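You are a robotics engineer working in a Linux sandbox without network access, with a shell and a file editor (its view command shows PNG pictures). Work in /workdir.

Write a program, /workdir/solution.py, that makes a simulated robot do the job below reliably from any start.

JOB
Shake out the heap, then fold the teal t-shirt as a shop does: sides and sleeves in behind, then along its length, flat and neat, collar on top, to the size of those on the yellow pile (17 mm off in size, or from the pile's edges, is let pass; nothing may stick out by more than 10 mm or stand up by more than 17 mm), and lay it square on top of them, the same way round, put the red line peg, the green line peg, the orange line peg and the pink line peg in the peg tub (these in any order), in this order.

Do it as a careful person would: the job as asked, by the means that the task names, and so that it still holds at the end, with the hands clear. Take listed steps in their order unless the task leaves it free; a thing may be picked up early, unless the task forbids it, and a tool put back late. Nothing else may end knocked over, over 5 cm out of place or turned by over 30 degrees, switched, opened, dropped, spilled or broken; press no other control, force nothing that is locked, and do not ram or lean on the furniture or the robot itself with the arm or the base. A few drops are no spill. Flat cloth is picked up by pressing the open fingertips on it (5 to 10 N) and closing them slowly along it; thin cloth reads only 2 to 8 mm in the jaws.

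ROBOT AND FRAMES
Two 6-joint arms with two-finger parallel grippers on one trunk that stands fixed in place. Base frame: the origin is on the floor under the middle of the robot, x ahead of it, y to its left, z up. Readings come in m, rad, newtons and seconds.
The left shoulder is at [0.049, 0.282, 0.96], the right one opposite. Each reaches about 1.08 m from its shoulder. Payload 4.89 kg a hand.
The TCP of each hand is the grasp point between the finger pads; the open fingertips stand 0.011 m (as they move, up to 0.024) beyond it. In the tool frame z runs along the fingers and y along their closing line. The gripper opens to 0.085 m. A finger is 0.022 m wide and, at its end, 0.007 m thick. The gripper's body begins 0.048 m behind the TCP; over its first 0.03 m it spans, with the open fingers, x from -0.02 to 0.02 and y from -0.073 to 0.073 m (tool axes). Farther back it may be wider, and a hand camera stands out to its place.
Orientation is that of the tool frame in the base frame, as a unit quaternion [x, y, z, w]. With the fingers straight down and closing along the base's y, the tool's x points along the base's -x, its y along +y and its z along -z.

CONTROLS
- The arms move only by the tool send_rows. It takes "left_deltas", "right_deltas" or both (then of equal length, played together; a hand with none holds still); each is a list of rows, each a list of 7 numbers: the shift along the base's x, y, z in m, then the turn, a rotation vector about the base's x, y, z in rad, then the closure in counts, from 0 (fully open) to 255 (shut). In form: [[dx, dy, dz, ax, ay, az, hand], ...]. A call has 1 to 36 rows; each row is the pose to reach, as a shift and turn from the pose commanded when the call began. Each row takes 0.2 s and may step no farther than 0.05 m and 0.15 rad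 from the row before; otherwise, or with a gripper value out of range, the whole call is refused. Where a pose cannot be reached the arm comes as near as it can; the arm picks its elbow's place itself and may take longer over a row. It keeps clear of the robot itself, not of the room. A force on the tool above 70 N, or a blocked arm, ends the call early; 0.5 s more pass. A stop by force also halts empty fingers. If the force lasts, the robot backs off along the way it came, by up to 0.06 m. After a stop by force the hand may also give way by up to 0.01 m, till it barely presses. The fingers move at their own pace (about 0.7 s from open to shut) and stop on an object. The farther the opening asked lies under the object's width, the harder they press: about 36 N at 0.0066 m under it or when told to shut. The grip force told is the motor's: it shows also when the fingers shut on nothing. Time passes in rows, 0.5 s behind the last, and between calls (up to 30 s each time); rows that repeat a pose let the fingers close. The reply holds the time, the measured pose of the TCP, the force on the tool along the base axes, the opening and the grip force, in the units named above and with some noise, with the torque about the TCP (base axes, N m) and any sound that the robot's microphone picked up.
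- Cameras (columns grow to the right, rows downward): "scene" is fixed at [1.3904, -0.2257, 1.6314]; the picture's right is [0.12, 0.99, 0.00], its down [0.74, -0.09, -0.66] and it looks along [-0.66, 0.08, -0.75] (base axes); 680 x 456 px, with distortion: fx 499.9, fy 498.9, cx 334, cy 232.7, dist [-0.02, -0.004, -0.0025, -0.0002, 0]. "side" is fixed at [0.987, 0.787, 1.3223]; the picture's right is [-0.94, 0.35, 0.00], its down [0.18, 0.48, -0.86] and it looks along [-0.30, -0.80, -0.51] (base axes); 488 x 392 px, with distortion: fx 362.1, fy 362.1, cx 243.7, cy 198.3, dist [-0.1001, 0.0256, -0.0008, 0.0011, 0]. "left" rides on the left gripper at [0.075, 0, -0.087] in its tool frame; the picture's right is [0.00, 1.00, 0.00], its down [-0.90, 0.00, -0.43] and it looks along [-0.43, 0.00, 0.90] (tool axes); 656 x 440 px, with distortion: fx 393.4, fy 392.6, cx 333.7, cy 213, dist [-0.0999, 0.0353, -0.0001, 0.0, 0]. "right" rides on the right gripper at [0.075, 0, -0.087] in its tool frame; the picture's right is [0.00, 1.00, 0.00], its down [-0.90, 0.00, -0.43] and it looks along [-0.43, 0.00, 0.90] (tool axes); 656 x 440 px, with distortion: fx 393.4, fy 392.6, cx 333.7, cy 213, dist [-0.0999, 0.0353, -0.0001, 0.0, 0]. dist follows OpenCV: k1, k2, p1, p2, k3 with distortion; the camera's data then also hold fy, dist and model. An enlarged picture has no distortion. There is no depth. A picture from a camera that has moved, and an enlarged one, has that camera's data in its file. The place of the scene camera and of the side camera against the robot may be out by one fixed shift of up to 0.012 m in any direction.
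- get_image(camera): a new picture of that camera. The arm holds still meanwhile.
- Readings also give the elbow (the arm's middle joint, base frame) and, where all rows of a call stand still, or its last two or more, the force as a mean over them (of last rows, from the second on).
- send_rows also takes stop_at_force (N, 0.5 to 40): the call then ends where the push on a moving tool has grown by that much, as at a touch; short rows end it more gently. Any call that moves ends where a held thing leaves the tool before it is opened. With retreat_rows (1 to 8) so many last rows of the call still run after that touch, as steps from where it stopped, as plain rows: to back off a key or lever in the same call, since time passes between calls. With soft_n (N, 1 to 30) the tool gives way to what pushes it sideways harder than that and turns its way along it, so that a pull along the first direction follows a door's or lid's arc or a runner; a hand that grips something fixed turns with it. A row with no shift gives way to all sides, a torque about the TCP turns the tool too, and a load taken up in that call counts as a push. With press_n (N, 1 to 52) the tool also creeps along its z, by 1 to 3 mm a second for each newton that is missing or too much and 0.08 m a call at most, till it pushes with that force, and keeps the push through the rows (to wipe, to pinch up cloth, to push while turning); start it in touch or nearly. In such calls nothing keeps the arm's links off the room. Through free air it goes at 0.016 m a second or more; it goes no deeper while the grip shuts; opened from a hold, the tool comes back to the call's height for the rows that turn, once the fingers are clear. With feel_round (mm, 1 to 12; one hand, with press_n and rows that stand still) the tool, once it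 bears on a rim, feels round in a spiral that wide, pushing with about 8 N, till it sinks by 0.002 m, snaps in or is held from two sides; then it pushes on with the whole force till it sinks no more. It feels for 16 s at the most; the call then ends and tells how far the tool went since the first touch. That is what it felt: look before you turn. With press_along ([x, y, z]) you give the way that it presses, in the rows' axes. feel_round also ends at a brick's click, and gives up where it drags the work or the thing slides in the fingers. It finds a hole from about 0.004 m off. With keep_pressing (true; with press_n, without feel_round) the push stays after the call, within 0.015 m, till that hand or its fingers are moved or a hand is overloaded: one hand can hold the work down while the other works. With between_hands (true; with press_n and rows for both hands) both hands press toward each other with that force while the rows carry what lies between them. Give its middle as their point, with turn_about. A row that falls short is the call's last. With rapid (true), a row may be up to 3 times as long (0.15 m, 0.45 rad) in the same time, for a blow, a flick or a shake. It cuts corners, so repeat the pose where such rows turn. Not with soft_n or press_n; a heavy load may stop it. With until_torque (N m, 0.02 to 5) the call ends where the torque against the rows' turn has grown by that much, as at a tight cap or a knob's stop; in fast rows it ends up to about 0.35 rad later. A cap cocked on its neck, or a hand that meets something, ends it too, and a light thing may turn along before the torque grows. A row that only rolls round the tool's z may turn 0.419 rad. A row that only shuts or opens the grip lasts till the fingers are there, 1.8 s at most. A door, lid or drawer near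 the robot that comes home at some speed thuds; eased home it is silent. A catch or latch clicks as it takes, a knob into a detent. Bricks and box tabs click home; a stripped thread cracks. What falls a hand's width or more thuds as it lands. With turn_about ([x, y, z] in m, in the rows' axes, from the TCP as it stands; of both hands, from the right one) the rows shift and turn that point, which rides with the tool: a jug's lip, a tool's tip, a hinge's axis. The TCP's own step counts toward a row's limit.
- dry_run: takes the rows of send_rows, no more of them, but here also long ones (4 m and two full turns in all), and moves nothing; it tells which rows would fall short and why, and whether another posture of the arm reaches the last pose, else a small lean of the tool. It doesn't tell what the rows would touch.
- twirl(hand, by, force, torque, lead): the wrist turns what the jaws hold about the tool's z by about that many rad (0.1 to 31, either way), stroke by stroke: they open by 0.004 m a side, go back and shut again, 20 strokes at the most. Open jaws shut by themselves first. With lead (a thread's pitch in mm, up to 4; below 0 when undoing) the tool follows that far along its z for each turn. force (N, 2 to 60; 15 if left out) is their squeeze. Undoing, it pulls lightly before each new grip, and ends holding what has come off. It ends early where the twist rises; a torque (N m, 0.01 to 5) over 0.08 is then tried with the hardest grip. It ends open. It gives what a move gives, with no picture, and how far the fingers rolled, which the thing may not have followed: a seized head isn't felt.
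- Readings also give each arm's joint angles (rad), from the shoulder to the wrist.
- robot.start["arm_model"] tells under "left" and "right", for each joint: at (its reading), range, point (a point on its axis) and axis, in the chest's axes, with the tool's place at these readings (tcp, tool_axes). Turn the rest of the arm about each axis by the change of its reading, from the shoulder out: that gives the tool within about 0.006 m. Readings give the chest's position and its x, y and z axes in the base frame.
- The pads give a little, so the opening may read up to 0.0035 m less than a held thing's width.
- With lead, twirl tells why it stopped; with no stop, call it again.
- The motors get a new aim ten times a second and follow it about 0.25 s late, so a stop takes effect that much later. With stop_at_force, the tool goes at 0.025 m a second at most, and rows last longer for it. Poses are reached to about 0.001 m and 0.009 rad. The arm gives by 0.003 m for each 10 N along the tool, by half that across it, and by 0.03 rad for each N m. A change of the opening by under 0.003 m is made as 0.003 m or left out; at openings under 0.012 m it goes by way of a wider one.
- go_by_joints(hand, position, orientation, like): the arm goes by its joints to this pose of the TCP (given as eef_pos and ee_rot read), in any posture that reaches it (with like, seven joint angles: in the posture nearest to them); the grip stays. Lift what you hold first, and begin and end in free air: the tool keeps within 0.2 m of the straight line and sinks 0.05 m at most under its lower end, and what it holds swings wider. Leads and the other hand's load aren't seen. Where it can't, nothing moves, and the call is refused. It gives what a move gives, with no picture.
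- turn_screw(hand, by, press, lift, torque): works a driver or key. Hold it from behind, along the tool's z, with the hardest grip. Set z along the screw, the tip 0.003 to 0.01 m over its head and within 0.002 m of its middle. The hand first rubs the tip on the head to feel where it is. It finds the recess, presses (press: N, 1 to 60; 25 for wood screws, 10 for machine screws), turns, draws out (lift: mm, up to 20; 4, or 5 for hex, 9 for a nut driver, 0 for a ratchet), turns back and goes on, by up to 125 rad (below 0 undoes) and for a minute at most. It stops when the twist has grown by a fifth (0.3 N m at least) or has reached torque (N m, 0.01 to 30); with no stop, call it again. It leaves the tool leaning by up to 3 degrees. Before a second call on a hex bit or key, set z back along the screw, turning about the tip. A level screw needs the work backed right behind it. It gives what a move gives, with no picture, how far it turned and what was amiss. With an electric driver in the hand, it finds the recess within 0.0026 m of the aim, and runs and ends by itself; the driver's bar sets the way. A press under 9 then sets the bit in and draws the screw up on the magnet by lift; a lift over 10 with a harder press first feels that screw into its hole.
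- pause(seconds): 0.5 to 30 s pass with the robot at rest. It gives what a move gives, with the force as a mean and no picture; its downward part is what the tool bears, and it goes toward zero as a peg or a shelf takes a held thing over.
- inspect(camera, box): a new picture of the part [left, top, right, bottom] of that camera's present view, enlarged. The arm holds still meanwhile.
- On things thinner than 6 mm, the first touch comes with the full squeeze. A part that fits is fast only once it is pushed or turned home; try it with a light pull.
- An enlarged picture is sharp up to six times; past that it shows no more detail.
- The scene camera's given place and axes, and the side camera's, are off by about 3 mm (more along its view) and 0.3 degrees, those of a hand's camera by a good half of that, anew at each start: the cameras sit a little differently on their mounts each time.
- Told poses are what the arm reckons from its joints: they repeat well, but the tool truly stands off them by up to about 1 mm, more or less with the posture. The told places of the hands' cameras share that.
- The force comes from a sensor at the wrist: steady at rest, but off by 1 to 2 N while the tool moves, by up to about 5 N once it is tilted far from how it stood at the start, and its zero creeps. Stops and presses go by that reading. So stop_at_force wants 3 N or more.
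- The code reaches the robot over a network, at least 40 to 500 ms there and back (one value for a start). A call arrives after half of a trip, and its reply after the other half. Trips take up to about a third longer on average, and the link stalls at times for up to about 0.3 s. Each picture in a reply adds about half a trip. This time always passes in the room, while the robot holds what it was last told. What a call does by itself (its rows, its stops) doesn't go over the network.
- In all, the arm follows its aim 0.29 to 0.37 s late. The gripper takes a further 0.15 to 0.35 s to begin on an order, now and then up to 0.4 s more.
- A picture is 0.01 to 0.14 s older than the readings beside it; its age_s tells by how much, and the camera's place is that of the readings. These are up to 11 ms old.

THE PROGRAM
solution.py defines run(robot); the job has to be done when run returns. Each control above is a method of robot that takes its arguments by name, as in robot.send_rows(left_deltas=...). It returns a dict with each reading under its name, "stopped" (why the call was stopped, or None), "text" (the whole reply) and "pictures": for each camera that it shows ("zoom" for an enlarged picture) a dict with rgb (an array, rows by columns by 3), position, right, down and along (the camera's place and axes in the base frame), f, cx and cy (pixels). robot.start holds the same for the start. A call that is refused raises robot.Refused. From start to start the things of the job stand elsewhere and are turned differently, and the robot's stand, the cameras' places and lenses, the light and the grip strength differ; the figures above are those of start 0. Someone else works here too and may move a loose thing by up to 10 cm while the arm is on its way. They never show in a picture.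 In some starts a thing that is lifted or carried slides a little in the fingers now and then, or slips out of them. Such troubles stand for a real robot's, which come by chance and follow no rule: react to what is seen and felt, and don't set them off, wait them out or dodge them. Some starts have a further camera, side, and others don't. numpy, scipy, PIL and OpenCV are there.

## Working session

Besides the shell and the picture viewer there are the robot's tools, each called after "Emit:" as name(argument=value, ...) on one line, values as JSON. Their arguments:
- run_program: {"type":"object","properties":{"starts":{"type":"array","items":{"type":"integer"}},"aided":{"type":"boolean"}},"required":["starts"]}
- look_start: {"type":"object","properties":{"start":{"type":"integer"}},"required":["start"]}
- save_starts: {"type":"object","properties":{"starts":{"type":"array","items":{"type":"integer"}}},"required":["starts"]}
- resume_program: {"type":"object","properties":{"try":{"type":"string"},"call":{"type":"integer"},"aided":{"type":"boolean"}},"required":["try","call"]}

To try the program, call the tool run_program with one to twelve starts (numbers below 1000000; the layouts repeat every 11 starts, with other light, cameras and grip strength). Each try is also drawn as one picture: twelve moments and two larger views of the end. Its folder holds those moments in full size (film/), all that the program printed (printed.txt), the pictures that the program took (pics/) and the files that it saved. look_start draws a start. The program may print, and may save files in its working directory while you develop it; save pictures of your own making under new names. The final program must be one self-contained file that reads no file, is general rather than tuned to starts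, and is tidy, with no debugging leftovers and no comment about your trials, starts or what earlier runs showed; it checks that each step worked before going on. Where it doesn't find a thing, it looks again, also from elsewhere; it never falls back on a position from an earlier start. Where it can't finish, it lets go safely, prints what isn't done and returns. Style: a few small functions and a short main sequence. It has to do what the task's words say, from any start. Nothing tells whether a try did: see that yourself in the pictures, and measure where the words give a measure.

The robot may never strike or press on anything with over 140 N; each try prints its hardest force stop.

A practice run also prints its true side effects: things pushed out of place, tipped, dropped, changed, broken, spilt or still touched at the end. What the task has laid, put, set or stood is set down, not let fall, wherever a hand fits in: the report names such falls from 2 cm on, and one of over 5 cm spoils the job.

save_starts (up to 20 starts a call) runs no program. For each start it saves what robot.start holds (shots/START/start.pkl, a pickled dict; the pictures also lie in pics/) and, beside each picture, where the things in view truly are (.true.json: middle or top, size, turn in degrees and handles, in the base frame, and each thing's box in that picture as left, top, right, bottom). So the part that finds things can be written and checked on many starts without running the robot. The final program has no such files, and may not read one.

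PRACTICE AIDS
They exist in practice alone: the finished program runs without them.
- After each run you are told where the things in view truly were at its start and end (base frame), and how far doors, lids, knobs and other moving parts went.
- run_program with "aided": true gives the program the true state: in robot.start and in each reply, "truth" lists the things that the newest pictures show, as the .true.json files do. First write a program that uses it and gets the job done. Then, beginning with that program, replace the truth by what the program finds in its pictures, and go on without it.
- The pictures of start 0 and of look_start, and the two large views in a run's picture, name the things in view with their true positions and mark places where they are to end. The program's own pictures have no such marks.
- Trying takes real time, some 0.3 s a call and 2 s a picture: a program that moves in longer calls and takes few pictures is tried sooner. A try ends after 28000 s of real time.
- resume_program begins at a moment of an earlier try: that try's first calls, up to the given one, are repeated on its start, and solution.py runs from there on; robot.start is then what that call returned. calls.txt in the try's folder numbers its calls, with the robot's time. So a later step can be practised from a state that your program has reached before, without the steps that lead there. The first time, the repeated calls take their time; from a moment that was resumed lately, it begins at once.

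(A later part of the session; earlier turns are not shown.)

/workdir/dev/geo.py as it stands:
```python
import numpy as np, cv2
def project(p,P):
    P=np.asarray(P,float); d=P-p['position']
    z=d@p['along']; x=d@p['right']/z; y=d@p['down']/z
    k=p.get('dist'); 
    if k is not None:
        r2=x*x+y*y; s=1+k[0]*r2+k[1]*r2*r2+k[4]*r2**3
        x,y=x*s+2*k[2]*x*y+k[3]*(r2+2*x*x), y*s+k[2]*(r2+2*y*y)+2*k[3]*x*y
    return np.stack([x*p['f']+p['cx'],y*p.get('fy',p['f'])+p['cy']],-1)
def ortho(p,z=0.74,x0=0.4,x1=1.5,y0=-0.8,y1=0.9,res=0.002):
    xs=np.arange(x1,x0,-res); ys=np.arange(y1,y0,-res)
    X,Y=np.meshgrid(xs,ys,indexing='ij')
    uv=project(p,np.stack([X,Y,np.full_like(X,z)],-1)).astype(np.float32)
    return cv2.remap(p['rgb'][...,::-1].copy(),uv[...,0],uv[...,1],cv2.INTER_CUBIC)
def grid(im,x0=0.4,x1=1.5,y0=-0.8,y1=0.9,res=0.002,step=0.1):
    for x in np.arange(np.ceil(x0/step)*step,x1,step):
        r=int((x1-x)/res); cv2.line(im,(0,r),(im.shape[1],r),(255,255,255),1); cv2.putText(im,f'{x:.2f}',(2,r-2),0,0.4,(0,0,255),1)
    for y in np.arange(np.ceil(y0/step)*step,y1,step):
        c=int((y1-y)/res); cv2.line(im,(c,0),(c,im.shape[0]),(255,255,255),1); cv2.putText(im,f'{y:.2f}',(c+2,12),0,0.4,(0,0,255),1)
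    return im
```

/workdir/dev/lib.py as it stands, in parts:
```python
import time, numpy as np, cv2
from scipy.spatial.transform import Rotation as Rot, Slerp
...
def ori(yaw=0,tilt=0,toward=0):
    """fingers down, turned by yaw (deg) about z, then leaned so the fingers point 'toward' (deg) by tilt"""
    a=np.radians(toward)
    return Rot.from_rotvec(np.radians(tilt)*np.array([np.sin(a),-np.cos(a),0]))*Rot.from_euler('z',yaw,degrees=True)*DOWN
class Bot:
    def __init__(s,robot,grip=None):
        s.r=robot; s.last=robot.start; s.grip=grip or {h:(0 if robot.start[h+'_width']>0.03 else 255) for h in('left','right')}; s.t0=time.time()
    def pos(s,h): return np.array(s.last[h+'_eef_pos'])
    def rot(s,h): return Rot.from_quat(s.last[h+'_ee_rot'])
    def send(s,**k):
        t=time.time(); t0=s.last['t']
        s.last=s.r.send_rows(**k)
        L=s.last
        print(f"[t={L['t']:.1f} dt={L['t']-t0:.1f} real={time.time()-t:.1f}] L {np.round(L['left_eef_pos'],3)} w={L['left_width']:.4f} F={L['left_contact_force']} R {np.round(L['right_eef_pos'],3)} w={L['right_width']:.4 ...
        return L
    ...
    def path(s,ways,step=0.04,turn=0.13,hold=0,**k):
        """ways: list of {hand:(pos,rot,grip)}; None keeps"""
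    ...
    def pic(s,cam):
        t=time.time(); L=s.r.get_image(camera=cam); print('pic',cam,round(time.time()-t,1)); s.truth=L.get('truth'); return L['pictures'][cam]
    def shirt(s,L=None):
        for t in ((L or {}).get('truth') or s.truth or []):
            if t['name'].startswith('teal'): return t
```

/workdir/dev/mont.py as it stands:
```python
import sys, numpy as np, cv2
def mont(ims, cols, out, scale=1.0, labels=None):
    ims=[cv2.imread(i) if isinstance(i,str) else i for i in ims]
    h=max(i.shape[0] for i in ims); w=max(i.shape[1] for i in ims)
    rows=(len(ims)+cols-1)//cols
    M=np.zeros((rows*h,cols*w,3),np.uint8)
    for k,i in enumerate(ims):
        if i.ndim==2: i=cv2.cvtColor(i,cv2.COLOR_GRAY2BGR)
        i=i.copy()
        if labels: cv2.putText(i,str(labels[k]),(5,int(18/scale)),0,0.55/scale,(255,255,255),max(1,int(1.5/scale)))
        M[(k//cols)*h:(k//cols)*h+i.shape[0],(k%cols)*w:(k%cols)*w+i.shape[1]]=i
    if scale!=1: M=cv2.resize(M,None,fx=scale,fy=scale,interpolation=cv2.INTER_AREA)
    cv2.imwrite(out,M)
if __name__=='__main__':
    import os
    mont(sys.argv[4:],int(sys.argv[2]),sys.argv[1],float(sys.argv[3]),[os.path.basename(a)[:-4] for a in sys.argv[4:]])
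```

Emit:
run_program(starts=[0,1,2,3], aided=true)

```text
start 0: the program ran to its end; ended at 17 s after 8 calls; force stops 0; side effects: kid tee is still touched; picture: runs/003_start0/film.png
truly, at the start (base frame, m): teal t-shirt middle [0.958, -0.439, 0.772], its own corners (two of the hem, then the upper outer ends) [[0.941, -0.516, 0.741], [0.953, -0.444, 0.741], [1.066, -0.417, 0.741], [0.87, -0.471, 0.741]], the middle of its top edge [1.002, -0.364, 0.745], 21% lying open; red line peg middle [0.74, 0.374, 0.748], turned 36.0 degrees; tub top [0.905, 0.25, 0.752], turned -90.0 degrees; green line peg middle [0.788, 0.231, 0.756], turned -141.0 degrees; orange line peg middle [0.669, 0.309, 0.753], turned 90.0 degrees; pink line peg middle [0.728, 0.21, 0.756], turned -15.0 degrees; cream laundry board middle [0.83, 0.25, 0.744], turned -90.0 degrees
truly, at the end (base frame, m): teal t-shirt middle [0.777, -0.136, 1.055], its own corners (two of the hem, then the upper outer ends) [[0.78, -0.164, 0.988], [0.825, -0.1, 0.833], [0.742, -0.176, 0.866], [0.798, -0.161, 1.215]], the middle of its top edge [0.707, -0.108, 1.074], 13% lying open; red line peg middle [0.74, 0.374, 0.748], turned 36.0 degrees; tub top [0.905, 0.25, 0.752], turned -90.0 degrees; green line peg middle [0.788, 0.231, 0.756], turned -141.0 degrees; orange line peg middle [0.669, 0.309, 0.753], turned 90.0 degrees; pink line peg middle [0.728, 0.21, 0.756], turned -15.0 degrees
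17:21:53
{'name': 'teal t-shirt', 'centre': [0.958, -0.439, 0.772], 'corners': [[1.026, -0.355, 0.742], [0.849, -0.47, 0.745], [0.882, -0.522, 0.744], [1.084, -0.424, 0.748]], 'top_z': 0.851, 'own_corners': [[0.941, -0.516, 0.741], [0.953, -0.444, 0.741], [1.066, -0.417, 0.741], [0.87, -0.471, 0.741]], 'lies_open': 0.21, 'neck': [1.002, -0.364, 0.745]}
-70.01689347810003
[t=3.5 dt=3.5 real=8.5] L [0.55 0.35 1.1 ] w=0.0852 F=[0.1, -0.6, -0.6] R [ 0.884 -0.466  0.775] w=0.0420 F=[-0.7, -1.0, 1.5] stop=None pics=[]
pic right 3.3
[t=5.4 dt=1.9 real=17.1] L [0.55  0.351 1.1  ] w=0.0852 F=[-0.1, -0.2, -0.3] R [ 0.884 -0.466  0.771] w=0.0420 F=[-0.6, -0.5, 2.7] stop=stopped in row 3 (right hand): the force on the tool changed by as much as was asked; the commanded pose now lies on the row's line, as far along as the tool got pics=[]
[t=11.5 dt=6.1 real=57.8] L [0.55  0.351 1.1  ] w=0.0852 F=[0.2, -0.1, -0.4] R [ 0.885 -0.465  0.772] w=0.0065 F=[-1.1, -0.5, 7.1] stop=None pics=[]
t: 11.5
left_eef_pos: [0.5498, 0.3506, 1.1]
left_ee_rot: [0.0, 1.0, 0.0, 0.0]
left_contact_force: [0.2, -0.1, -0.4]
left_mean force: [0.1, -0.23, -0.38]
left_wrist_torque: [0.02, 0.02, 0.0]
left_width: 0.0852
left_gripper_force: 0.0
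left_joint angles: [-0.133, -0.031, 0.0, 1.712, 1.681, 1.571, -0.133]
left_elbow: [0.048, 0.4111, 1.385]
right_eef_pos: [0.885, -0.4654, 0.7717]
right_ee_rot: [0.572, 0.815, 0.05, 0.074]
right_contact_force: [-1.1, -0.5, 7.1]
right_mean force: [-0.27, 0.02, 6.96]
right_wrist_torque: [0.08, -0.09, -0.01]
right_width: 0.0065
right_gripper_force: 4.7
right_joint angles: [-0.229, 0.949, 0.0, 1.203, 2.327, 1.532, 0.997]
right_elbow: [0.3979, -0.4922, 1.207]
right joints allow a turn about the tool's z of: [1.92, -4.014]
chest position: [-0.0003, 0.0001, 0.9599]
chest axes: [[1.0, 0.0, 0.0002], [0.0, 1.0, -0.0001], [-0.0002, 0.0001, 1.0]]
pic right 3.8
[t=16.3 dt=4.8 real=27.3] L [0.55 0.35 1.1 ] w=0.0852 F=[0.4, 0.1, -0.4] R [ 0.778 -0.139  1.268] w=0.0036 F=[-0.2, -0.9, -0.6] stop=None pics=[]
pic scene 2.3
{'name': 'teal t-shirt', 'centre': [0.777, -0.146, 1.055], 'corners': [[0.709, -0.088, 1.026], [0.719, -0.197, 0.915], [0.868, -0.2, 0.956], [0.862, -0.121, 0.878]], 'top_z': 1.26, 'own_corners': [[0.783, -0.175, 0.991], [0.824, -0.119, 0.831], [0.749, -0.195, 0.869], [0.797, -0.162, 1.215]], 'lies_open': 0.12, 'neck': [0.708, -0.117, 1.073]}
pic side 2.7
17:23:56

start 1: the program ran to its end; ended at 13 s after 8 calls; force stops 0; side effects: kid tee is still touched; picture: runs/003_start1/film.png
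truly, at the start (base frame, m): teal t-shirt middle [1.018, -0.317, 0.772], its own corners (two of the hem, then the upper outer ends) [[1.038, -0.394, 0.741], [1.016, -0.324, 0.741], [1.105, -0.249, 0.741], [0.954, -0.386, 0.741]], the middle of its top edge [1.024, -0.23, 0.745], 20% lying open; red line peg middle [0.79, 0.49, 0.756], turned -10.0 degrees; tub top [0.905, 0.45, 0.752], turned -90.0 degrees; green line peg middle [0.744, 0.275, 0.748], turned 145.0 degrees; orange line peg middle [0.727, 0.538, 0.754], turned 42.0 degrees; pink line peg middle [0.728, 0.41, 0.756], turned -15.0 degrees; folded yellow t-shirt middle [0.746, -0.199, 0.771], turned -87.0 degrees; folded yellow t-shirt middle [0.752, -0.204, 0.75], turned -89.0 degrees; cream laundry board middle [0.83, 0.45, 0.744], turned -90.0 degrees
truly, at the end (base frame, m): teal t-shirt middle [0.774, -0.14, 1.059], its own corners (two of the hem, then the upper outer ends) [[0.769, -0.202, 0.996], [0.82, -0.096, 0.836], [0.756, -0.188, 0.867], [0.775, -0.141, 1.236]], the middle of its top edge [0.704, -0.095, 1.08], 13% lying open; red line peg middle [0.79, 0.49, 0.756], turned -10.0 degrees; tub top [0.905, 0.45, 0.752], turned -90.0 degrees; green line peg middle [0.744, 0.275, 0.748], turned 145.0 degrees; orange line peg middle [0.727, 0.538, 0.754], turned 42.0 degrees; pink line peg middle [0.728, 0.41, 0.756], turned -15.0 degrees
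17:21:56
{'name': 'teal t-shirt', 'centre': [1.018, -0.317, 0.772], 'corners': [[1.042, -0.211, 0.742], [0.935, -0.406, 0.743], [0.988, -0.426, 0.744], [1.124, -0.247, 0.748]], 'top_z': 0.851, 'own_corners': [[1.038, -0.394, 0.741], [1.016, -0.324, 0.741], [1.105, -0.249, 0.741], [0.954, -0.386, 0.741]], 'lies_open': 0.2, 'neck': [1.024, -0.23, 0.745]}
-42.84703721089956
[t=3.7 dt=3.7 real=14.0] L [0.55 0.35 1.1 ] w=0.0852 F=[0.1, 0.5, 0.3] R [ 0.964 -0.375  0.775] w=0.0420 F=[-0.1, -0.5, 0.1] stop=None pics=[]
pic right 2.7
[t=5.2 dt=1.5 real=14.5] L [0.55 0.35 1.1 ] w=0.0852 F=[0.2, 0.5, 0.4] R [ 0.965 -0.375  0.771] w=0.0420 F=[-0.5, -0.6, 2.6] stop=stopped in row 3 (right hand): the force on the tool changed by as much as was asked; the commanded pose now lies on the row's line, as far along as the tool got pics=[]
[t=8.4 dt=3.2 real=25.7] L [0.55 0.35 1.1 ] w=0.0852 F=[0.2, 0.7, 0.3] R [ 0.966 -0.374  0.772] w=0.0045 F=[0.0, 1.3, 7.9] stop=None pics=[]
t: 8.4
left_eef_pos: [0.5497, 0.3504, 1.1005]
left_ee_rot: [0.0, 1.0, 0.0, 0.0]
left_contact_force: [0.2, 0.7, 0.3]
left_wrist_torque: [-0.1, 0.03, 0.0]
left_width: 0.0852
left_gripper_force: 0.1
left_joint angles: [-0.133, -0.031, 0.0, 1.71, 1.679, 1.571, -0.133]
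left_elbow: [0.048, 0.4109, 1.385]
right_eef_pos: [0.9665, -0.3743, 0.7717]
right_ee_rot: [0.365, 0.927, 0.033, 0.082]
right_contact_force: [0.0, 1.3, 7.9]
right_wrist_torque: [0.11, -0.06, 0.01]
right_width: 0.0045
right_gripper_force: 20.7
right_joint angles: [-0.103, 1.159, 0.0, 0.773, 2.11, 1.552, 0.651]
right_elbow: [0.448, -0.4528, 1.1301]
right joints allow a turn about the tool's z of: [2.269, -3.665]
chest position: [-0.0001, 0.0002, 0.9601]
chest axes: [[1.0, 0.0, 0.0003], [0.0, 1.0, -0.0001], [-0.0003, 0.0001, 1.0]]
pic right 2.5
[t=12.2 dt=3.8 real=36.1] L [0.55 0.35 1.1 ] w=0.0852 F=[0.0, -0.1, 0.4] R [ 0.778 -0.139  1.269] w=0.0036 F=[-0.4, -0.1, -1.5] stop=None pics=[]
pic scene 3.3
{'name': 'teal t-shirt', 'centre': [0.775, -0.147, 1.059], 'corners': [[0.826, -0.082, 0.849], [0.709, -0.091, 1.023], [0.734, -0.211, 0.91], [0.855, -0.208, 0.972]], 'top_z': 1.263, 'own_corners': [[0.772, -0.216, 1.0], [0.819, -0.094, 0.836], [0.762, -0.209, 0.871], [0.775, -0.141, 1.236]], 'lies_open': 0.13, 'neck': [0.71, -0.101, 1.077]}
pic side 2.0
17:23:37

start 2: the program ran to its end; ended at 19 s after 8 calls; force stops 0; side effects: kid tee is still touched; picture: runs/003_start2/film.png
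truly, at the start (base frame, m): teal t-shirt middle [1.022, -0.39, 0.772], its own corners (two of the hem, then the upper outer ends) [[1.033, -0.468, 0.741], [1.019, -0.397, 0.741], [1.117, -0.333, 0.741], [0.95, -0.45, 0.741]], the middle of its top edge [1.039, -0.304, 0.745], 20% lying open; red line peg middle [0.822, 0.401, 0.756], turned 86.0 degrees; tub top [0.937, 0.379, 0.752], turned -92.0 degrees; green line peg middle [0.758, 0.207, 0.748], turned 7.0 degrees; orange line peg middle [0.647, 0.364, 0.748], turned 156.0 degrees; pink line peg middle [0.759, 0.345, 0.756], turned -17.0 degrees; folded yellow t-shirt middle [0.72, -0.287, 0.771], turned -102.0 degrees; folded yellow t-shirt middle [0.724, -0.293, 0.75], turned -105.0 degrees; cream laundry board middle [0.862, 0.381, 0.744], turned -92.0 degrees
truly, at the end (base frame, m): teal t-shirt middle [0.781, -0.136, 1.054], its own corners (two of the hem, then the upper outer ends) [[0.783, -0.17, 0.991], [0.825, -0.11, 0.832], [0.76, -0.169, 0.86], [0.792, -0.157, 1.181]], the middle of its top edge [0.701, -0.11, 1.074], 13% lying open; red line peg middle [0.822, 0.401, 0.756], turned 86.0 degrees; tub top [0.937, 0.379, 0.752], turned -92.0 degrees; green line peg middle [0.758, 0.207, 0.748], turned 7.0 degrees; orange line peg middle [0.647, 0.364, 0.748], turned 156.0 degrees; pink line peg middle [0.759, 0.345, 0.756], turned -17.0 degrees
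17:21:59
{'name': 'teal t-shirt', 'centre': [1.022, -0.39, 0.772], 'corners': [[1.059, -0.288, 0.742], [0.929, -0.468, 0.743], [0.98, -0.494, 0.744], [1.136, -0.333, 0.748]], 'top_z': 0.851, 'own_corners': [[1.033, -0.468, 0.741], [1.019, -0.397, 0.741], [1.117, -0.333, 0.741], [0.95, -0.45, 0.741]], 'lies_open': 0.2, 'neck': [1.039, -0.304, 0.745]}
-50.19442890773483
[t=3.3 dt=3.3 real=7.0] L [0.55 0.35 1.1 ] w=0.0853 F=[0.5, 0.2, 0.2] R [ 0.962 -0.441  0.775] w=0.0416 F=[0.0, -0.4, 1.1] stop=None pics=[]
pic right 2.1
[t=5.0 dt=1.7 real=14.1] L [0.55 0.35 1.1 ] w=0.0853 F=[0.2, 0.1, 0.4] R [ 0.962 -0.441  0.771] w=0.0416 F=[-0.4, -0.1, 2.0] stop=stopped in row 3 (right hand): the force on the tool changed by as much as was asked; the commanded pose now lies on the row's line, as far along as the tool got pics=[]
[t=13.5 dt=8.5 real=51.8] L [0.55 0.35 1.1 ] w=0.0853 F=[-0.1, -0.1, 0.8] R [ 0.962 -0.44   0.773] w=0.0032 F=[0.4, -0.1, 0.1] stop=None pics=[]
t: 13.5
left_eef_pos: [0.55, 0.3497, 1.1001]
left_ee_rot: [0.0, 1.0, 0.0, 0.001]
left_contact_force: [-0.1, -0.1, 0.8]
left_wrist_torque: [0.01, -0.02, 0.0]
left_width: 0.0853
left_gripper_force: 0.1
left_joint angles: [-0.133, -0.031, 0.0, 1.712, 1.682, 1.571, -0.133]
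left_elbow: [0.047, 0.4111, 1.385]
right_eef_pos: [0.962, -0.4403, 0.7728]
right_ee_rot: [0.422, 0.902, 0.039, 0.08]
right_contact_force: [0.4, -0.1, 0.1]
right_wrist_torque: [-0.01, 0.0, 0.01]
right_width: 0.0032
right_gripper_force: 43.0
right_joint angles: [-0.182, 1.14, 0.0, 0.808, 2.122, 1.536, 0.696]
right_elbow: [0.4409, -0.4831, 1.1382]
right joints allow a turn about the tool's z of: [2.269, -3.665]
chest position: [-0.0001, 0.0, 0.9602]
chest axes: [[1.0, 0.0, 0.0], [0.0, 1.0, 0.0], [0.0, 0.0, 1.0]]
pic right 3.2
[t=17.8 dt=4.3 real=35.1] L [0.55 0.35 1.1 ] w=0.0853 F=[-0.2, -0.3, -0.1] R [ 0.778 -0.141  1.271] w=0.0032 F=[0.4, 0.1, -0.6] stop=None pics=[]
pic scene 2.9
{'name': 'teal t-shirt', 'centre': [0.776, -0.146, 1.054], 'corners': [[0.699, -0.093, 1.024], [0.702, -0.169, 1.211], [0.858, -0.196, 0.954], [0.857, -0.117, 0.877]], 'top_z': 1.262, 'own_corners': [[0.777, -0.188, 0.994], [0.818, -0.117, 0.831], [0.751, -0.198, 0.864], [0.791, -0.159, 1.181]], 'lies_open': 0.12, 'neck': [0.701, -0.112, 1.075]}
pic side 3.5
17:23:59

start 3: the program ran to its end; ended at 18 s after 8 calls; force stops 0; side effects: kid tee is still touched; picture: runs/003_start3/film.png
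truly, at the start (base frame, m): teal t-shirt middle [0.959, -0.361, 0.772], its own corners (two of the hem, then the upper outer ends) [[0.984, -0.437, 0.741], [0.957, -0.369, 0.741], [1.042, -0.289, 0.741], [0.899, -0.434, 0.741]], the middle of its top edge [0.96, -0.275, 0.745], 20% lying open; red line peg middle [0.793, 0.418, 0.756], turned -10.0 degrees; tub top [0.908, 0.378, 0.752], turned -90.0 degrees; green line peg middle [0.798, 0.191, 0.748], turned 156.0 degrees; orange line peg middle [0.734, 0.474, 0.753], turned 23.0 degrees; pink line peg middle [0.722, 0.289, 0.754], turned -2.0 degrees; folded yellow t-shirt middle [0.726, -0.279, 0.771], turned -103.0 degrees; folded yellow t-shirt middle [0.731, -0.286, 0.75], turned -106.0 degrees
truly, at the end (base frame, m): teal t-shirt middle [0.776, -0.134, 1.056], its own corners (two of the hem, then the upper outer ends) [[0.778, -0.177, 0.988], [0.828, -0.079, 0.835], [0.744, -0.17, 0.864], [0.775, -0.142, 1.236]], the middle of its top edge [0.704, -0.095, 1.077], 13% lying open; red line peg middle [0.793, 0.418, 0.756], turned -10.0 degrees; tub top [0.908, 0.378, 0.752], turned -90.0 degrees; green line peg middle [0.798, 0.191, 0.748], turned 156.0 degrees; orange line peg middle [0.734, 0.474, 0.753], turned 23.0 degrees; pink line peg middle [0.722, 0.289, 0.754], turned -2.0 degrees
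17:21:50
{'name': 'teal t-shirt', 'centre': [0.959, -0.361, 0.772], 'corners': [[0.977, -0.254, 0.742], [0.881, -0.455, 0.743], [0.935, -0.472, 0.744], [1.061, -0.285, 0.748]], 'top_z': 0.851, 'own_corners': [[0.984, -0.437, 0.741], [0.957, -0.369, 0.741], [1.042, -0.289, 0.741], [0.899, -0.434, 0.741]], 'lies_open': 0.2, 'neck': [0.96, -0.275, 0.745]}
-39.41739424346889
[t=3.5 dt=3.5 real=7.2] L [0.55 0.35 1.1 ] w=0.0851 F=[0.2, 0.0, 1.1] R [ 0.909 -0.423  0.776] w=0.0416 F=[-0.1, -0.5, 0.3] stop=None pics=[]
pic right 2.5
[t=5.2 dt=1.7 real=10.3] L [0.55 0.35 1.1 ] w=0.0851 F=[-0.1, -0.3, 0.7] R [ 0.909 -0.422  0.77 ] w=0.0416 F=[-0.4, -0.3, 2.9] stop=stopped in row 3 (right hand): the force on the tool changed by as much as was asked; the commanded pose now lies on the row's line, as far along as the tool got pics=[]
[t=13.2 dt=8.0 real=61.0] L [0.55 0.35 1.1 ] w=0.0851 F=[0.5, -0.4, 0.9] R [ 0.91  -0.422  0.77 ] w=0.0085 F=[-0.7, 0.1, 6.9] stop=None pics=[]
t: 13.2
left_eef_pos: [0.5497, 0.3499, 1.1003]
left_ee_rot: [0.0, 1.0, 0.0, 0.0]
left_contact_force: [0.5, -0.4, 0.9]
left_mean force: [0.11, -0.05, 0.82]
left_wrist_torque: [0.03, 0.08, -0.01]
left_width: 0.0851
left_gripper_force: 0.1
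left_joint angles: [-0.133, -0.031, 0.0, 1.71, 1.679, 1.571, -0.131]
left_elbow: [0.0481, 0.411, 1.385]
right_eef_pos: [0.9096, -0.4219, 0.7705]
right_ee_rot: [0.337, 0.937, 0.03, 0.084]
right_contact_force: [-0.7, 0.1, 6.9]
right_mean force: [-0.35, 0.38, 6.89]
right_wrist_torque: [0.1, -0.05, 0.0]
right_width: 0.0085
right_gripper_force: 3.2
right_joint angles: [-0.169, 1.004, 0.0, 1.094, 2.274, 1.543, 0.525]
right_elbow: [0.415, -0.4728, 1.1879]
right joints allow a turn about the tool's z of: [2.443, -3.491]
chest position: [-0.0003, 0.0002, 0.9601]
chest axes: [[1.0, 0.0, 0.0002], [0.0, 1.0, -0.0001], [-0.0002, 0.0001, 1.0]]
pic right 3.6
[t=17.5 dt=4.3 real=34.9] L [0.55 0.35 1.1 ] w=0.0851 F=[0.1, 0.4, 0.3] R [ 0.777 -0.139  1.269] w=0.0040 F=[0.2, -0.2, -1.0] stop=None pics=[]
pic scene 2.3
{'name': 'teal t-shirt', 'centre': [0.77, -0.145, 1.056], 'corners': [[0.834, -0.084, 0.87], [0.693, -0.08, 1.029], [0.719, -0.209, 0.888], [0.853, -0.18, 0.955]], 'top_z': 1.262, 'own_corners': [[0.776, -0.196, 0.992], [0.804, -0.079, 0.833], [0.735, -0.203, 0.869], [0.775, -0.142, 1.236]], 'lies_open': 0.14, 'neck': [0.697, -0.107, 1.077]}
pic side 2.5
17:23:54
```

```bash
cd /workdir; for d in $(ls -d runs/* | tail -4); do echo $d; grep -v '^left\|^chest\|^right_[ejw]\|^right j' $d/printed.txt | cut -c1-420; done
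```

```text
runs/003_start0
17:21:53
{'name': 'teal t-shirt', 'centre': [0.958, -0.439, 0.772], 'corners': [[1.026, -0.355, 0.742], [0.849, -0.47, 0.745], [0.882, -0.522, 0.744], [1.084, -0.424, 0.748]], 'top_z': 0.851, 'own_corners': [[0.941, -0.516, 0.741], [0.953, -0.444, 0.741], [1.066, -0.417, 0.741], [0.87, -0.471, 0.741]], 'lies_open': 0.21, 'neck': [1.002, -0.364, 0.745]}
-70.01689347810003
[t=3.5 dt=3.5 real=8.5] L [0.55 0.35 1.1 ] w=0.0852 F=[0.1, -0.6, -0.6] R [ 0.884 -0.466  0.775] w=0.0420 F=[-0.7, -1.0, 1.5] stop=None pics=[]
pic right 3.3
[t=5.4 dt=1.9 real=17.1] L [0.55  0.351 1.1  ] w=0.0852 F=[-0.1, -0.2, -0.3] R [ 0.884 -0.466  0.771] w=0.0420 F=[-0.6, -0.5, 2.7] stop=stopped in row 3 (right hand): the force on the tool changed by as much as was asked; the commanded pose now lies on the row's line, as far along as the tool got pics=[]
[t=11.5 dt=6.1 real=57.8] L [0.55  0.351 1.1  ] w=0.0852 F=[0.2, -0.1, -0.4] R [ 0.885 -0.465  0.772] w=0.0065 F=[-1.1, -0.5, 7.1] stop=None pics=[]
t: 11.5
right_contact_force: [-1.1, -0.5, 7.1]
right_mean force: [-0.27, 0.02, 6.96]
right_gripper_force: 4.7
pic right 3.8
[t=16.3 dt=4.8 real=27.3] L [0.55 0.35 1.1 ] w=0.0852 F=[0.4, 0.1, -0.4] R [ 0.778 -0.139  1.268] w=0.0036 F=[-0.2, -0.9, -0.6] stop=None pics=[]
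pic scene 2.3
{'name': 'teal t-shirt', 'centre': [0.777, -0.146, 1.055], 'corners': [[0.709, -0.088, 1.026], [0.719, -0.197, 0.915], [0.868, -0.2, 0.956], [0.862, -0.121, 0.878]], 'top_z': 1.26, 'own_corners': [[0.783, -0.175, 0.991], [0.824, -0.119, 0.831], [0.749, -0.195, 0.869], [0.797, -0.162, 1.215]], 'lies_open': 0.12, 'neck': [0.708, -0.117, 1.073]}
pic side 2.7
17:23:56
runs/003_start1
17:21:56
{'name': 'teal t-shirt', 'centre': [1.018, -0.317, 0.772], 'corners': [[1.042, -0.211, 0.742], [0.935, -0.406, 0.743], [0.988, -0.426, 0.744], [1.124, -0.247, 0.748]], 'top_z': 0.851, 'own_corners': [[1.038, -0.394, 0.741], [1.016, -0.324, 0.741], [1.105, -0.249, 0.741], [0.954, -0.386, 0.741]], 'lies_open': 0.2, 'neck': [1.024, -0.23, 0.745]}
-42.84703721089956
[t=3.7 dt=3.7 real=14.0] L [0.55 0.35 1.1 ] w=0.0852 F=[0.1, 0.5, 0.3] R [ 0.964 -0.375  0.775] w=0.0420 F=[-0.1, -0.5, 0.1] stop=None pics=[]
pic right 2.7
[t=5.2 dt=1.5 real=14.5] L [0.55 0.35 1.1 ] w=0.0852 F=[0.2, 0.5, 0.4] R [ 0.965 -0.375  0.771] w=0.0420 F=[-0.5, -0.6, 2.6] stop=stopped in row 3 (right hand): the force on the tool changed by as much as was asked; the commanded pose now lies on the row's line, as far along as the tool got pics=[]
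[t=8.4 dt=3.2 real=25.7] L [0.55 0.35 1.1 ] w=0.0852 F=[0.2, 0.7, 0.3] R [ 0.966 -0.374  0.772] w=0.0045 F=[0.0, 1.3, 7.9] stop=None pics=[]
t: 8.4
right_contact_force: [0.0, 1.3, 7.9]
right_gripper_force: 20.7
pic right 2.5
[t=12.2 dt=3.8 real=36.1] L [0.55 0.35 1.1 ] w=0.0852 F=[0.0, -0.1, 0.4] R [ 0.778 -0.139  1.269] w=0.0036 F=[-0.4, -0.1, -1.5] stop=None pics=[]
pic scene 3.3
{'name': 'teal t-shirt', 'centre': [0.775, -0.147, 1.059], 'corners': [[0.826, -0.082, 0.849], [0.709, -0.091, 1.023], [0.734, -0.211, 0.91], [0.855, -0.208, 0.972]], 'top_z': 1.263, 'own_corners': [[0.772, -0.216, 1.0], [0.819, -0.094, 0.836], [0.762, -0.209, 0.871], [0.775, -0.141, 1.236]], 'lies_open': 0.13, 'neck': [0.71, -0.101, 1.077]}
pic side 2.0
17:23:37
runs/003_start2
17:21:59
{'name': 'teal t-shirt', 'centre': [1.022, -0.39, 0.772], 'corners': [[1.059, -0.288, 0.742], [0.929, -0.468, 0.743], [0.98, -0.494, 0.744], [1.136, -0.333, 0.748]], 'top_z': 0.851, 'own_corners': [[1.033, -0.468, 0.741], [1.019, -0.397, 0.741], [1.117, -0.333, 0.741], [0.95, -0.45, 0.741]], 'lies_open': 0.2, 'neck': [1.039, -0.304, 0.745]}
-50.19442890773483
[t=3.3 dt=3.3 real=7.0] L [0.55 0.35 1.1 ] w=0.0853 F=[0.5, 0.2, 0.2] R [ 0.962 -0.441  0.775] w=0.0416 F=[0.0, -0.4, 1.1] stop=None pics=[]
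pic right 2.1
[t=5.0 dt=1.7 real=14.1] L [0.55 0.35 1.1 ] w=0.0853 F=[0.2, 0.1, 0.4] R [ 0.962 -0.441  0.771] w=0.0416 F=[-0.4, -0.1, 2.0] stop=stopped in row 3 (right hand): the force on the tool changed by as much as was asked; the commanded pose now lies on the row's line, as far along as the tool got pics=[]
[t=13.5 dt=8.5 real=51.8] L [0.55 0.35 1.1 ] w=0.0853 F=[-0.1, -0.1, 0.8] R [ 0.962 -0.44   0.773] w=0.0032 F=[0.4, -0.1, 0.1] stop=None pics=[]
t: 13.5
right_contact_force: [0.4, -0.1, 0.1]
right_gripper_force: 43.0
pic right 3.2
[t=17.8 dt=4.3 real=35.1] L [0.55 0.35 1.1 ] w=0.0853 F=[-0.2, -0.3, -0.1] R [ 0.778 -0.141  1.271] w=0.0032 F=[0.4, 0.1, -0.6] stop=None pics=[]
pic scene 2.9
{'name': 'teal t-shirt', 'centre': [0.776, -0.146, 1.054], 'corners': [[0.699, -0.093, 1.024], [0.702, -0.169, 1.211], [0.858, -0.196, 0.954], [0.857, -0.117, 0.877]], 'top_z': 1.262, 'own_corners': [[0.777, -0.188, 0.994], [0.818, -0.117, 0.831], [0.751, -0.198, 0.864], [0.791, -0.159, 1.181]], 'lies_open': 0.12, 'neck': [0.701, -0.112, 1.075]}
pic side 3.5
17:23:59
runs/003_start3
17:21:50
{'name': 'teal t-shirt', 'centre': [0.959, -0.361, 0.772], 'corners': [[0.977, -0.254, 0.742], [0.881, -0.455, 0.743], [0.935, -0.472, 0.744], [1.061, -0.285, 0.748]], 'top_z': 0.851, 'own_corners': [[0.984, -0.437, 0.741], [0.957, -0.369, 0.741], [1.042, -0.289, 0.741], [0.899, -0.434, 0.741]], 'lies_open': 0.2, 'neck': [0.96, -0.275, 0.745]}
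-39.41739424346889
[t=3.5 dt=3.5 real=7.2] L [0.55 0.35 1.1 ] w=0.0851 F=[0.2, 0.0, 1.1] R [ 0.909 -0.423  0.776] w=0.0416 F=[-0.1, -0.5, 0.3] stop=None pics=[]
pic right 2.5
[t=5.2 dt=1.7 real=10.3] L [0.55 0.35 1.1 ] w=0.0851 F=[-0.1, -0.3, 0.7] R [ 0.909 -0.422  0.77 ] w=0.0416 F=[-0.4, -0.3, 2.9] stop=stopped in row 3 (right hand): the force on the tool changed by as much as was asked; the commanded pose now lies on the row's line, as far along as the tool got pics=[]
[t=13.2 dt=8.0 real=61.0] L [0.55 0.35 1.1 ] w=0.0851 F=[0.5, -0.4, 0.9] R [ 0.91  -0.422  0.77 ] w=0.0085 F=[-0.7, 0.1, 6.9] stop=None pics=[]
t: 13.2
right_contact_force: [-0.7, 0.1, 6.9]
right_mean force: [-0.35, 0.38, 6.89]
right_gripper_force: 3.2
pic right 3.6
[t=17.5 dt=4.3 real=34.9] L [0.55 0.35 1.1 ] w=0.0851 F=[0.1, 0.4, 0.3] R [ 0.777 -0.139  1.269] w=0.0040 F=[0.2, -0.2, -1.0] stop=None pics=[]
pic scene 2.3
{'name': 'teal t-shirt', 'centre': [0.77, -0.145, 1.056], 'corners': [[0.834, -0.084, 0.87], [0.693, -0.08, 1.029], [0.719, -0.209, 0.888], [0.853, -0.18, 0.955]], 'top_z': 1.262, 'own_corners': [[0.776, -0.196, 0.992], [0.804, -0.079, 0.833], [0.735, -0.203, 0.869], [0.775, -0.142, 1.236]], 'lies_open': 0.14, 'neck': [0.697, -0.107, 1.077]}
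pic side 2.5
17:23:54
```

```bash
cd /workdir; ls runs/003_start1/pics | grep png; python3 dev/mont.py v/a.png 3 0.8 $(ls runs/003_start1/pics/*.png | grep -v 000_) runs/003_start0/pics/*_scene.png
```

```text
000_left.png
000_right.png
000_scene.png
000_side.png
002_right.png
006_right.png
009_scene.png
010_side.png
```

View /workdir/v/a.png

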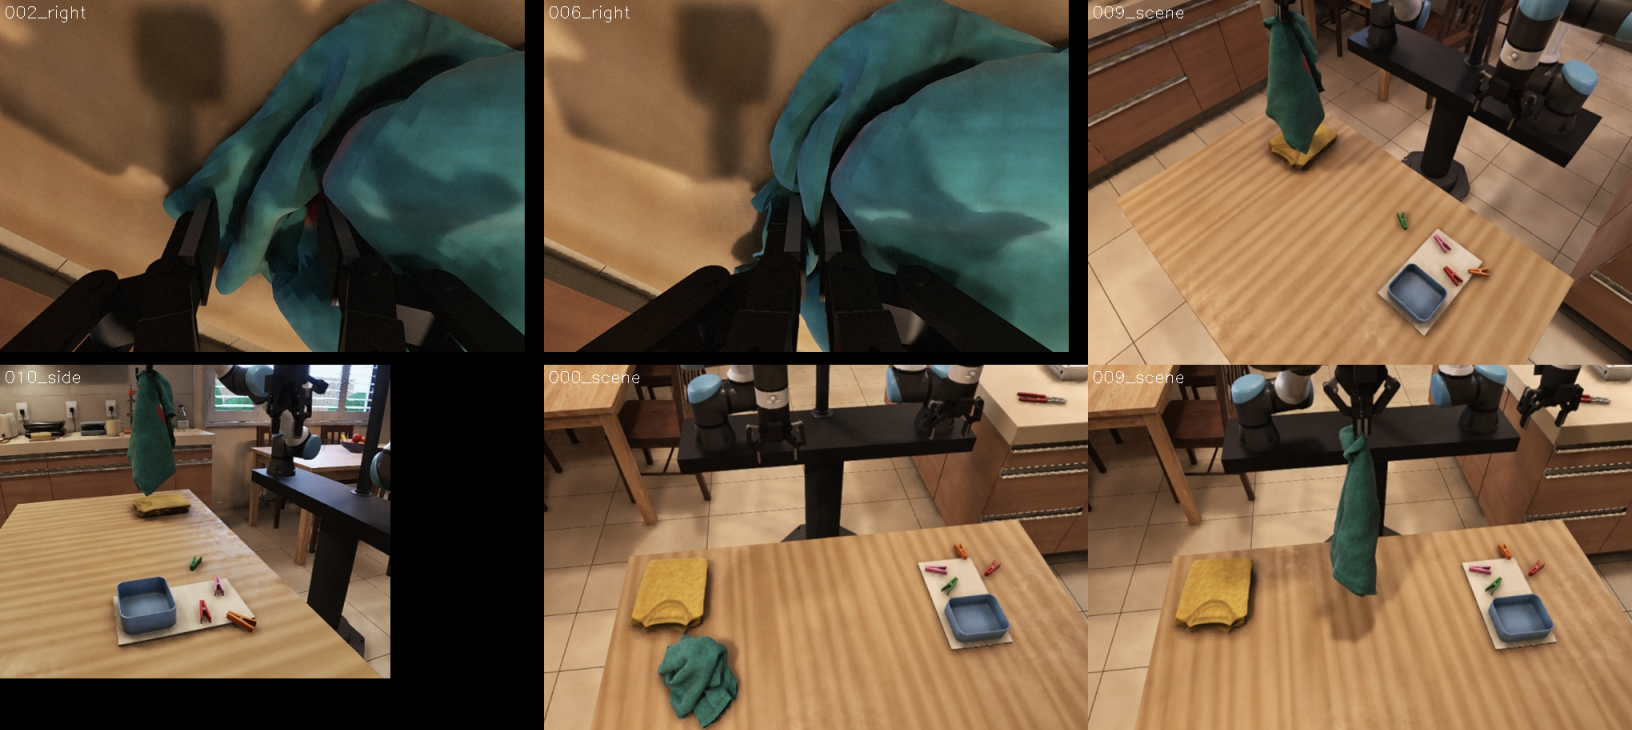

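```bash
cd /workdir
python3 - <<'E'
s=open('dev/lib.py').read()
s=s.replace("import time, numpy as np, cv2","import time, os, pickle, numpy as np, cv2")
s=s.replace("class Bot:","""_f=None
def log(*a):
    global _f
    if _f is None: _f=open('log.txt','a')
    print(*a,file=_f,flush=True)
SIDE={'left':1,'right':-1}
def stretch(h,p,R):
    '''shoulder to wrist distance for this pose'''
    z=R.as_matrix()[:,2]; W=np.array(p,float)-0.2417*z-[0.06,0.42*SIDE[h],0.96]
    r=np.hypot(*W[:2]); a=np.arctan2(W[1],W[0])+SIDE[h]*np.arcsin(0.128/r)
    e=np.array([np.cos(a),np.sin(a),0]); n=np.array([-np.sin(a),np.cos(a),0])
    u=np.cross(z,n); u/=np.linalg.norm(u)
    J=W-0.0997*u
    return np.hypot(J@e,J[2])
def lean(h,p,yaw=0,toward=None,lim=0.80,least=0):
    if toward is None: toward=np.degrees(np.arctan2(p[1]-0.42*SIDE[h],p[0]-0.06))
    for t in range(least,91,2):
        R=ori(yaw,t,toward)
        if stretch(h,p,R)<lim: return R
    log('UNREACHABLE',h,p)
    return min((ori(yaw,t,toward) for t in range(0,91,2)),key=lambda R:stretch(h,p,R))
def startno(): return int(os.getcwd().split('start')[-1].split('_')[0])
class Bot:""")
s=s.replace('print(f"[t=','log(f"[t=').replace(" pics={list(L.get('pictures',{}))}\",flush=True)","\")").replace("stop={L['stopped']}","stop={str(L['stopped'])[:60]}")
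s=s.replace("print('pic',cam,round(time.time()-t,1)); s.truth=L.get('truth');","s.truth=L.get('truth'); s.last=L if 'left_eef_pos' in L else s.last; log('pic',cam,{k:v for k,v in (s.shirt() or {}).items() if k not in('name','box')});")
s+='''    def pinch(s,hands,force=7,n=5):
        a={}
        for h in hands:
            g=s.grip[h]; x=s.rot(h).as_matrix()[:,0]*[1,1,0]
            a[h+'_deltas']=[[*map(float,x*0.0003*i),0,0,0,int(g+(255-g)*min(i,n)/n)] for i in range(n+2)]
            s.grip[h]=255
        return s.send(**a,press_n=force)
'''
open('dev/lib.py','w').write(s)
E
python3 - <<'E'
import sys; sys.path.insert(0,'dev')
from lib import *
print(stretch('right',[0.8549,-0.1383,1.2486],ori(0,20)), stretch('right',[0.778,-0.139,1.268],ori(0,10)), stretch('right',[0.7984,-0.439,1.0504],ori()), np.sqrt(.425**2+.392**2+2*.425*.392*np.cos(1.04+0.0)))
for t in (0,15,30,45,60,75,90):
    print(t,[round(max([0]+[r for r in np.arange(0.3,1.3,0.005) if stretch('right',[0.06+r,-0.42,z],ori(0,t))<0.805]),2) for z in (0.76,0.9,1.0,1.1,1.2,1.3,1.4)])
E
cat > solution.py <<'E'
import sys,os
sys.path.insert(0,'/workdir/dev')
from lib import *
def az(d): return np.degrees(np.arctan2(d[1],d[0]))
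def wrap(a,m=180): return (a+m/2)%m-m/2
def look(b):
    b.pic('scene'); return b.shirt()
def two(b,pl,pr,yl=0,yr=0,g=130):
    Rl,Rr=lean('left',[*pl,0.77],yl),lean('right',[*pr,0.77],yr)
    b.path([{'left':([*pl,0.88],Rl,g),'right':([*pr,0.88],Rr,g)},{'left':([*pl,0.78],),'right':([*pr,0.78],)},{'left':([*pl,0.768],),'right':([*pr,0.768],)}],step=0.05)
    b.pinch(['left','right'])
def run(robot):
    st=startno(); v=st//11
    b=Bot(robot); b.truth=robot.start['truth']
    S=b.shirt(); c=np.array(S['centre']); K=np.array(S['own_corners'])
    ax=az(K[2]-K[3]); yc=0.07
    if v in (0,1):
        turn=90-ax
        p=[c[0]-0.02,c[1],0.80]
        b.path([{'right':([p[0]-0.03,p[1],0.93],lean('right',p,-turn/2),0),'left':([0.55,0.4,1.05],ori())},{'right':(p,)}],step=0.05)
        b.path([{'right':([p[0],p[1],0.81],None,255),'n':4}],hold=1)
        z=[1.05,0.87][v]
        b.path([{'right':([p[0]-0.03,p[1],z],)},{'right':([0.78,yc,z],ori(turn/2))},{'right':([0.78,yc,0.82],None),'step':0.03},{'right':([0.78,yc,0.83],None,0),'n':2},{'right':([0.62,-0.2,1.05],ori())}],step=0.05)
        S=look(b); K=np.array(S['own_corners'])[:,:2]; c=np.array(S['centre'])[:2]
        l,r=(K[2],K[3]) if K[2][1]>K[3][1] else (K[3],K[2])
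        two(b,l+0.01*(c-l)/np.linalg.norm(c-l),r+0.01*(c-r)/np.linalg.norm(c-r),wrap(az(c-l)-90),wrap(az(c-r)-90))
    else:
        k=K[3]; d=(c-k)[:2]; d/=np.linalg.norm(d); p=k[:2]+d*0.005
        R=lean('right',[*p,0.77],az(d)-90)
        b.path([{'right':([*p,0.92],R,130),'left':([0.55,0.4,1.05],ori())},{'right':([*p,0.78],)},{'right':([*p,0.771],)}],step=0.05)
        b.pinch(['right'])
        b.path([{'right':([p[0]-0.05,p[1],1.0],)},{'right':([0.8,-0.15,1.25],ori(0,35,20))},{'right':([0.78,0.1,1.25],)},{'right':([0.78,0.15,1.2],),'n':4},{'right':([0.78,0.1,1.1],ori(0,20,20))},{'right':([0.78,-0.2,0.85],ori())}],step=0.05)
        S=look(b); K=np.array(S['own_corners'])[:,:2]; c=np.array(S['centre'])[:2]
        l=K[2] if v==2 else K[1]; pl=l+0.01*(c-l)/np.linalg.norm(c-l)
        b.path([{'left':([*pl,0.92],lean('left',[*pl,0.77],wrap(az(c-l)-90)),130)},{'left':([*pl,0.78],)},{'left':([*pl,0.771],)}],step=0.05)
        b.pinch(['left'])
    def both(x,z,w,t=10,**k): return {'left':([x,yc+w/2,z],ori(0,t)),'right':([x,yc-w/2,z],ori(0,t)),**k}
    b.path([both(0.75,1.0,0.3),both(0.68,1.2,0.34,20)],step=0.05)
    for w in (0.36,0.38,0.40,0.42,0.44):
        L=b.path([both(0.68,1.2,w,20)],hold=1)
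        if L['right_contact_force'][1]-L['left_contact_force'][1]>4: break
    b.pic('scene'); b.pic('side'); b.pic('left')
    b.path([both(0.5,1.2,w,10),both(0.5,0.9,w,0),both(0.62,0.82,w,0),both(0.95,0.8,w,30),both(0.96,0.765,w,30)],step=0.05)
    b.pic('scene')
    b.path([{'left':(b.pos('left')+[0,0,0.005],None,130),'right':(b.pos('right')+[0,0,0.005],None,130),'n':2},both(0.9,0.9,w+0.04,30),{'left':([0.58,yc+0.05,1.15],ori(),0),'right':([0.55,-0.45,1.05],ori(),0)}],step=0.05)
    b.pic('scene'); b.pic('left')
E
```

```text
0.8184201056072864 0.8170425128746343 0.7102004538549335 0.7091978494820481
0 [np.float64(0.91), np.float64(0.89), np.float64(0.86), np.float64(0.82), np.float64(0.76), np.float64(0.67), np.float64(0.54)]
15 [np.float64(0.97), np.float64(0.96), np.float64(0.93), np.float64(0.89), np.float64(0.84), np.float64(0.76), np.float64(0.65)]
30 [np.float64(1.02), np.float64(1.02), np.float64(1.0), np.float64(0.96), np.float64(0.92), np.float64(0.85), np.float64(0.76)]
45 [np.float64(1.05), np.float64(1.06), np.float64(1.04), np.float64(1.02), np.float64(0.98), np.float64(0.93), np.float64(0.85)]
60 [np.float64(1.06), np.float64(1.07), np.float64(1.07), np.float64(1.06), np.float64(1.03), np.float64(0.98), np.float64(0.92)]
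75 [np.float64(1.04), np.float64(1.07), np.float64(1.07), np.float64(1.07), np.float64(1.05), np.float64(1.01), np.float64(0.97)]
90 [np.float64(1.0), np.float64(1.04), np.float64(1.05), np.float64(1.06), np.float64(1.04), np.float64(1.02), np.float64(0.98)]
/workdir/dev/lib.py:17: RuntimeWarning: invalid value encountered in arcsin
  r=np.hypot(*W[:2]); a=np.arctan2(W[1],W[0])+SIDE[h]*np.arcsin(0.128/r)
```

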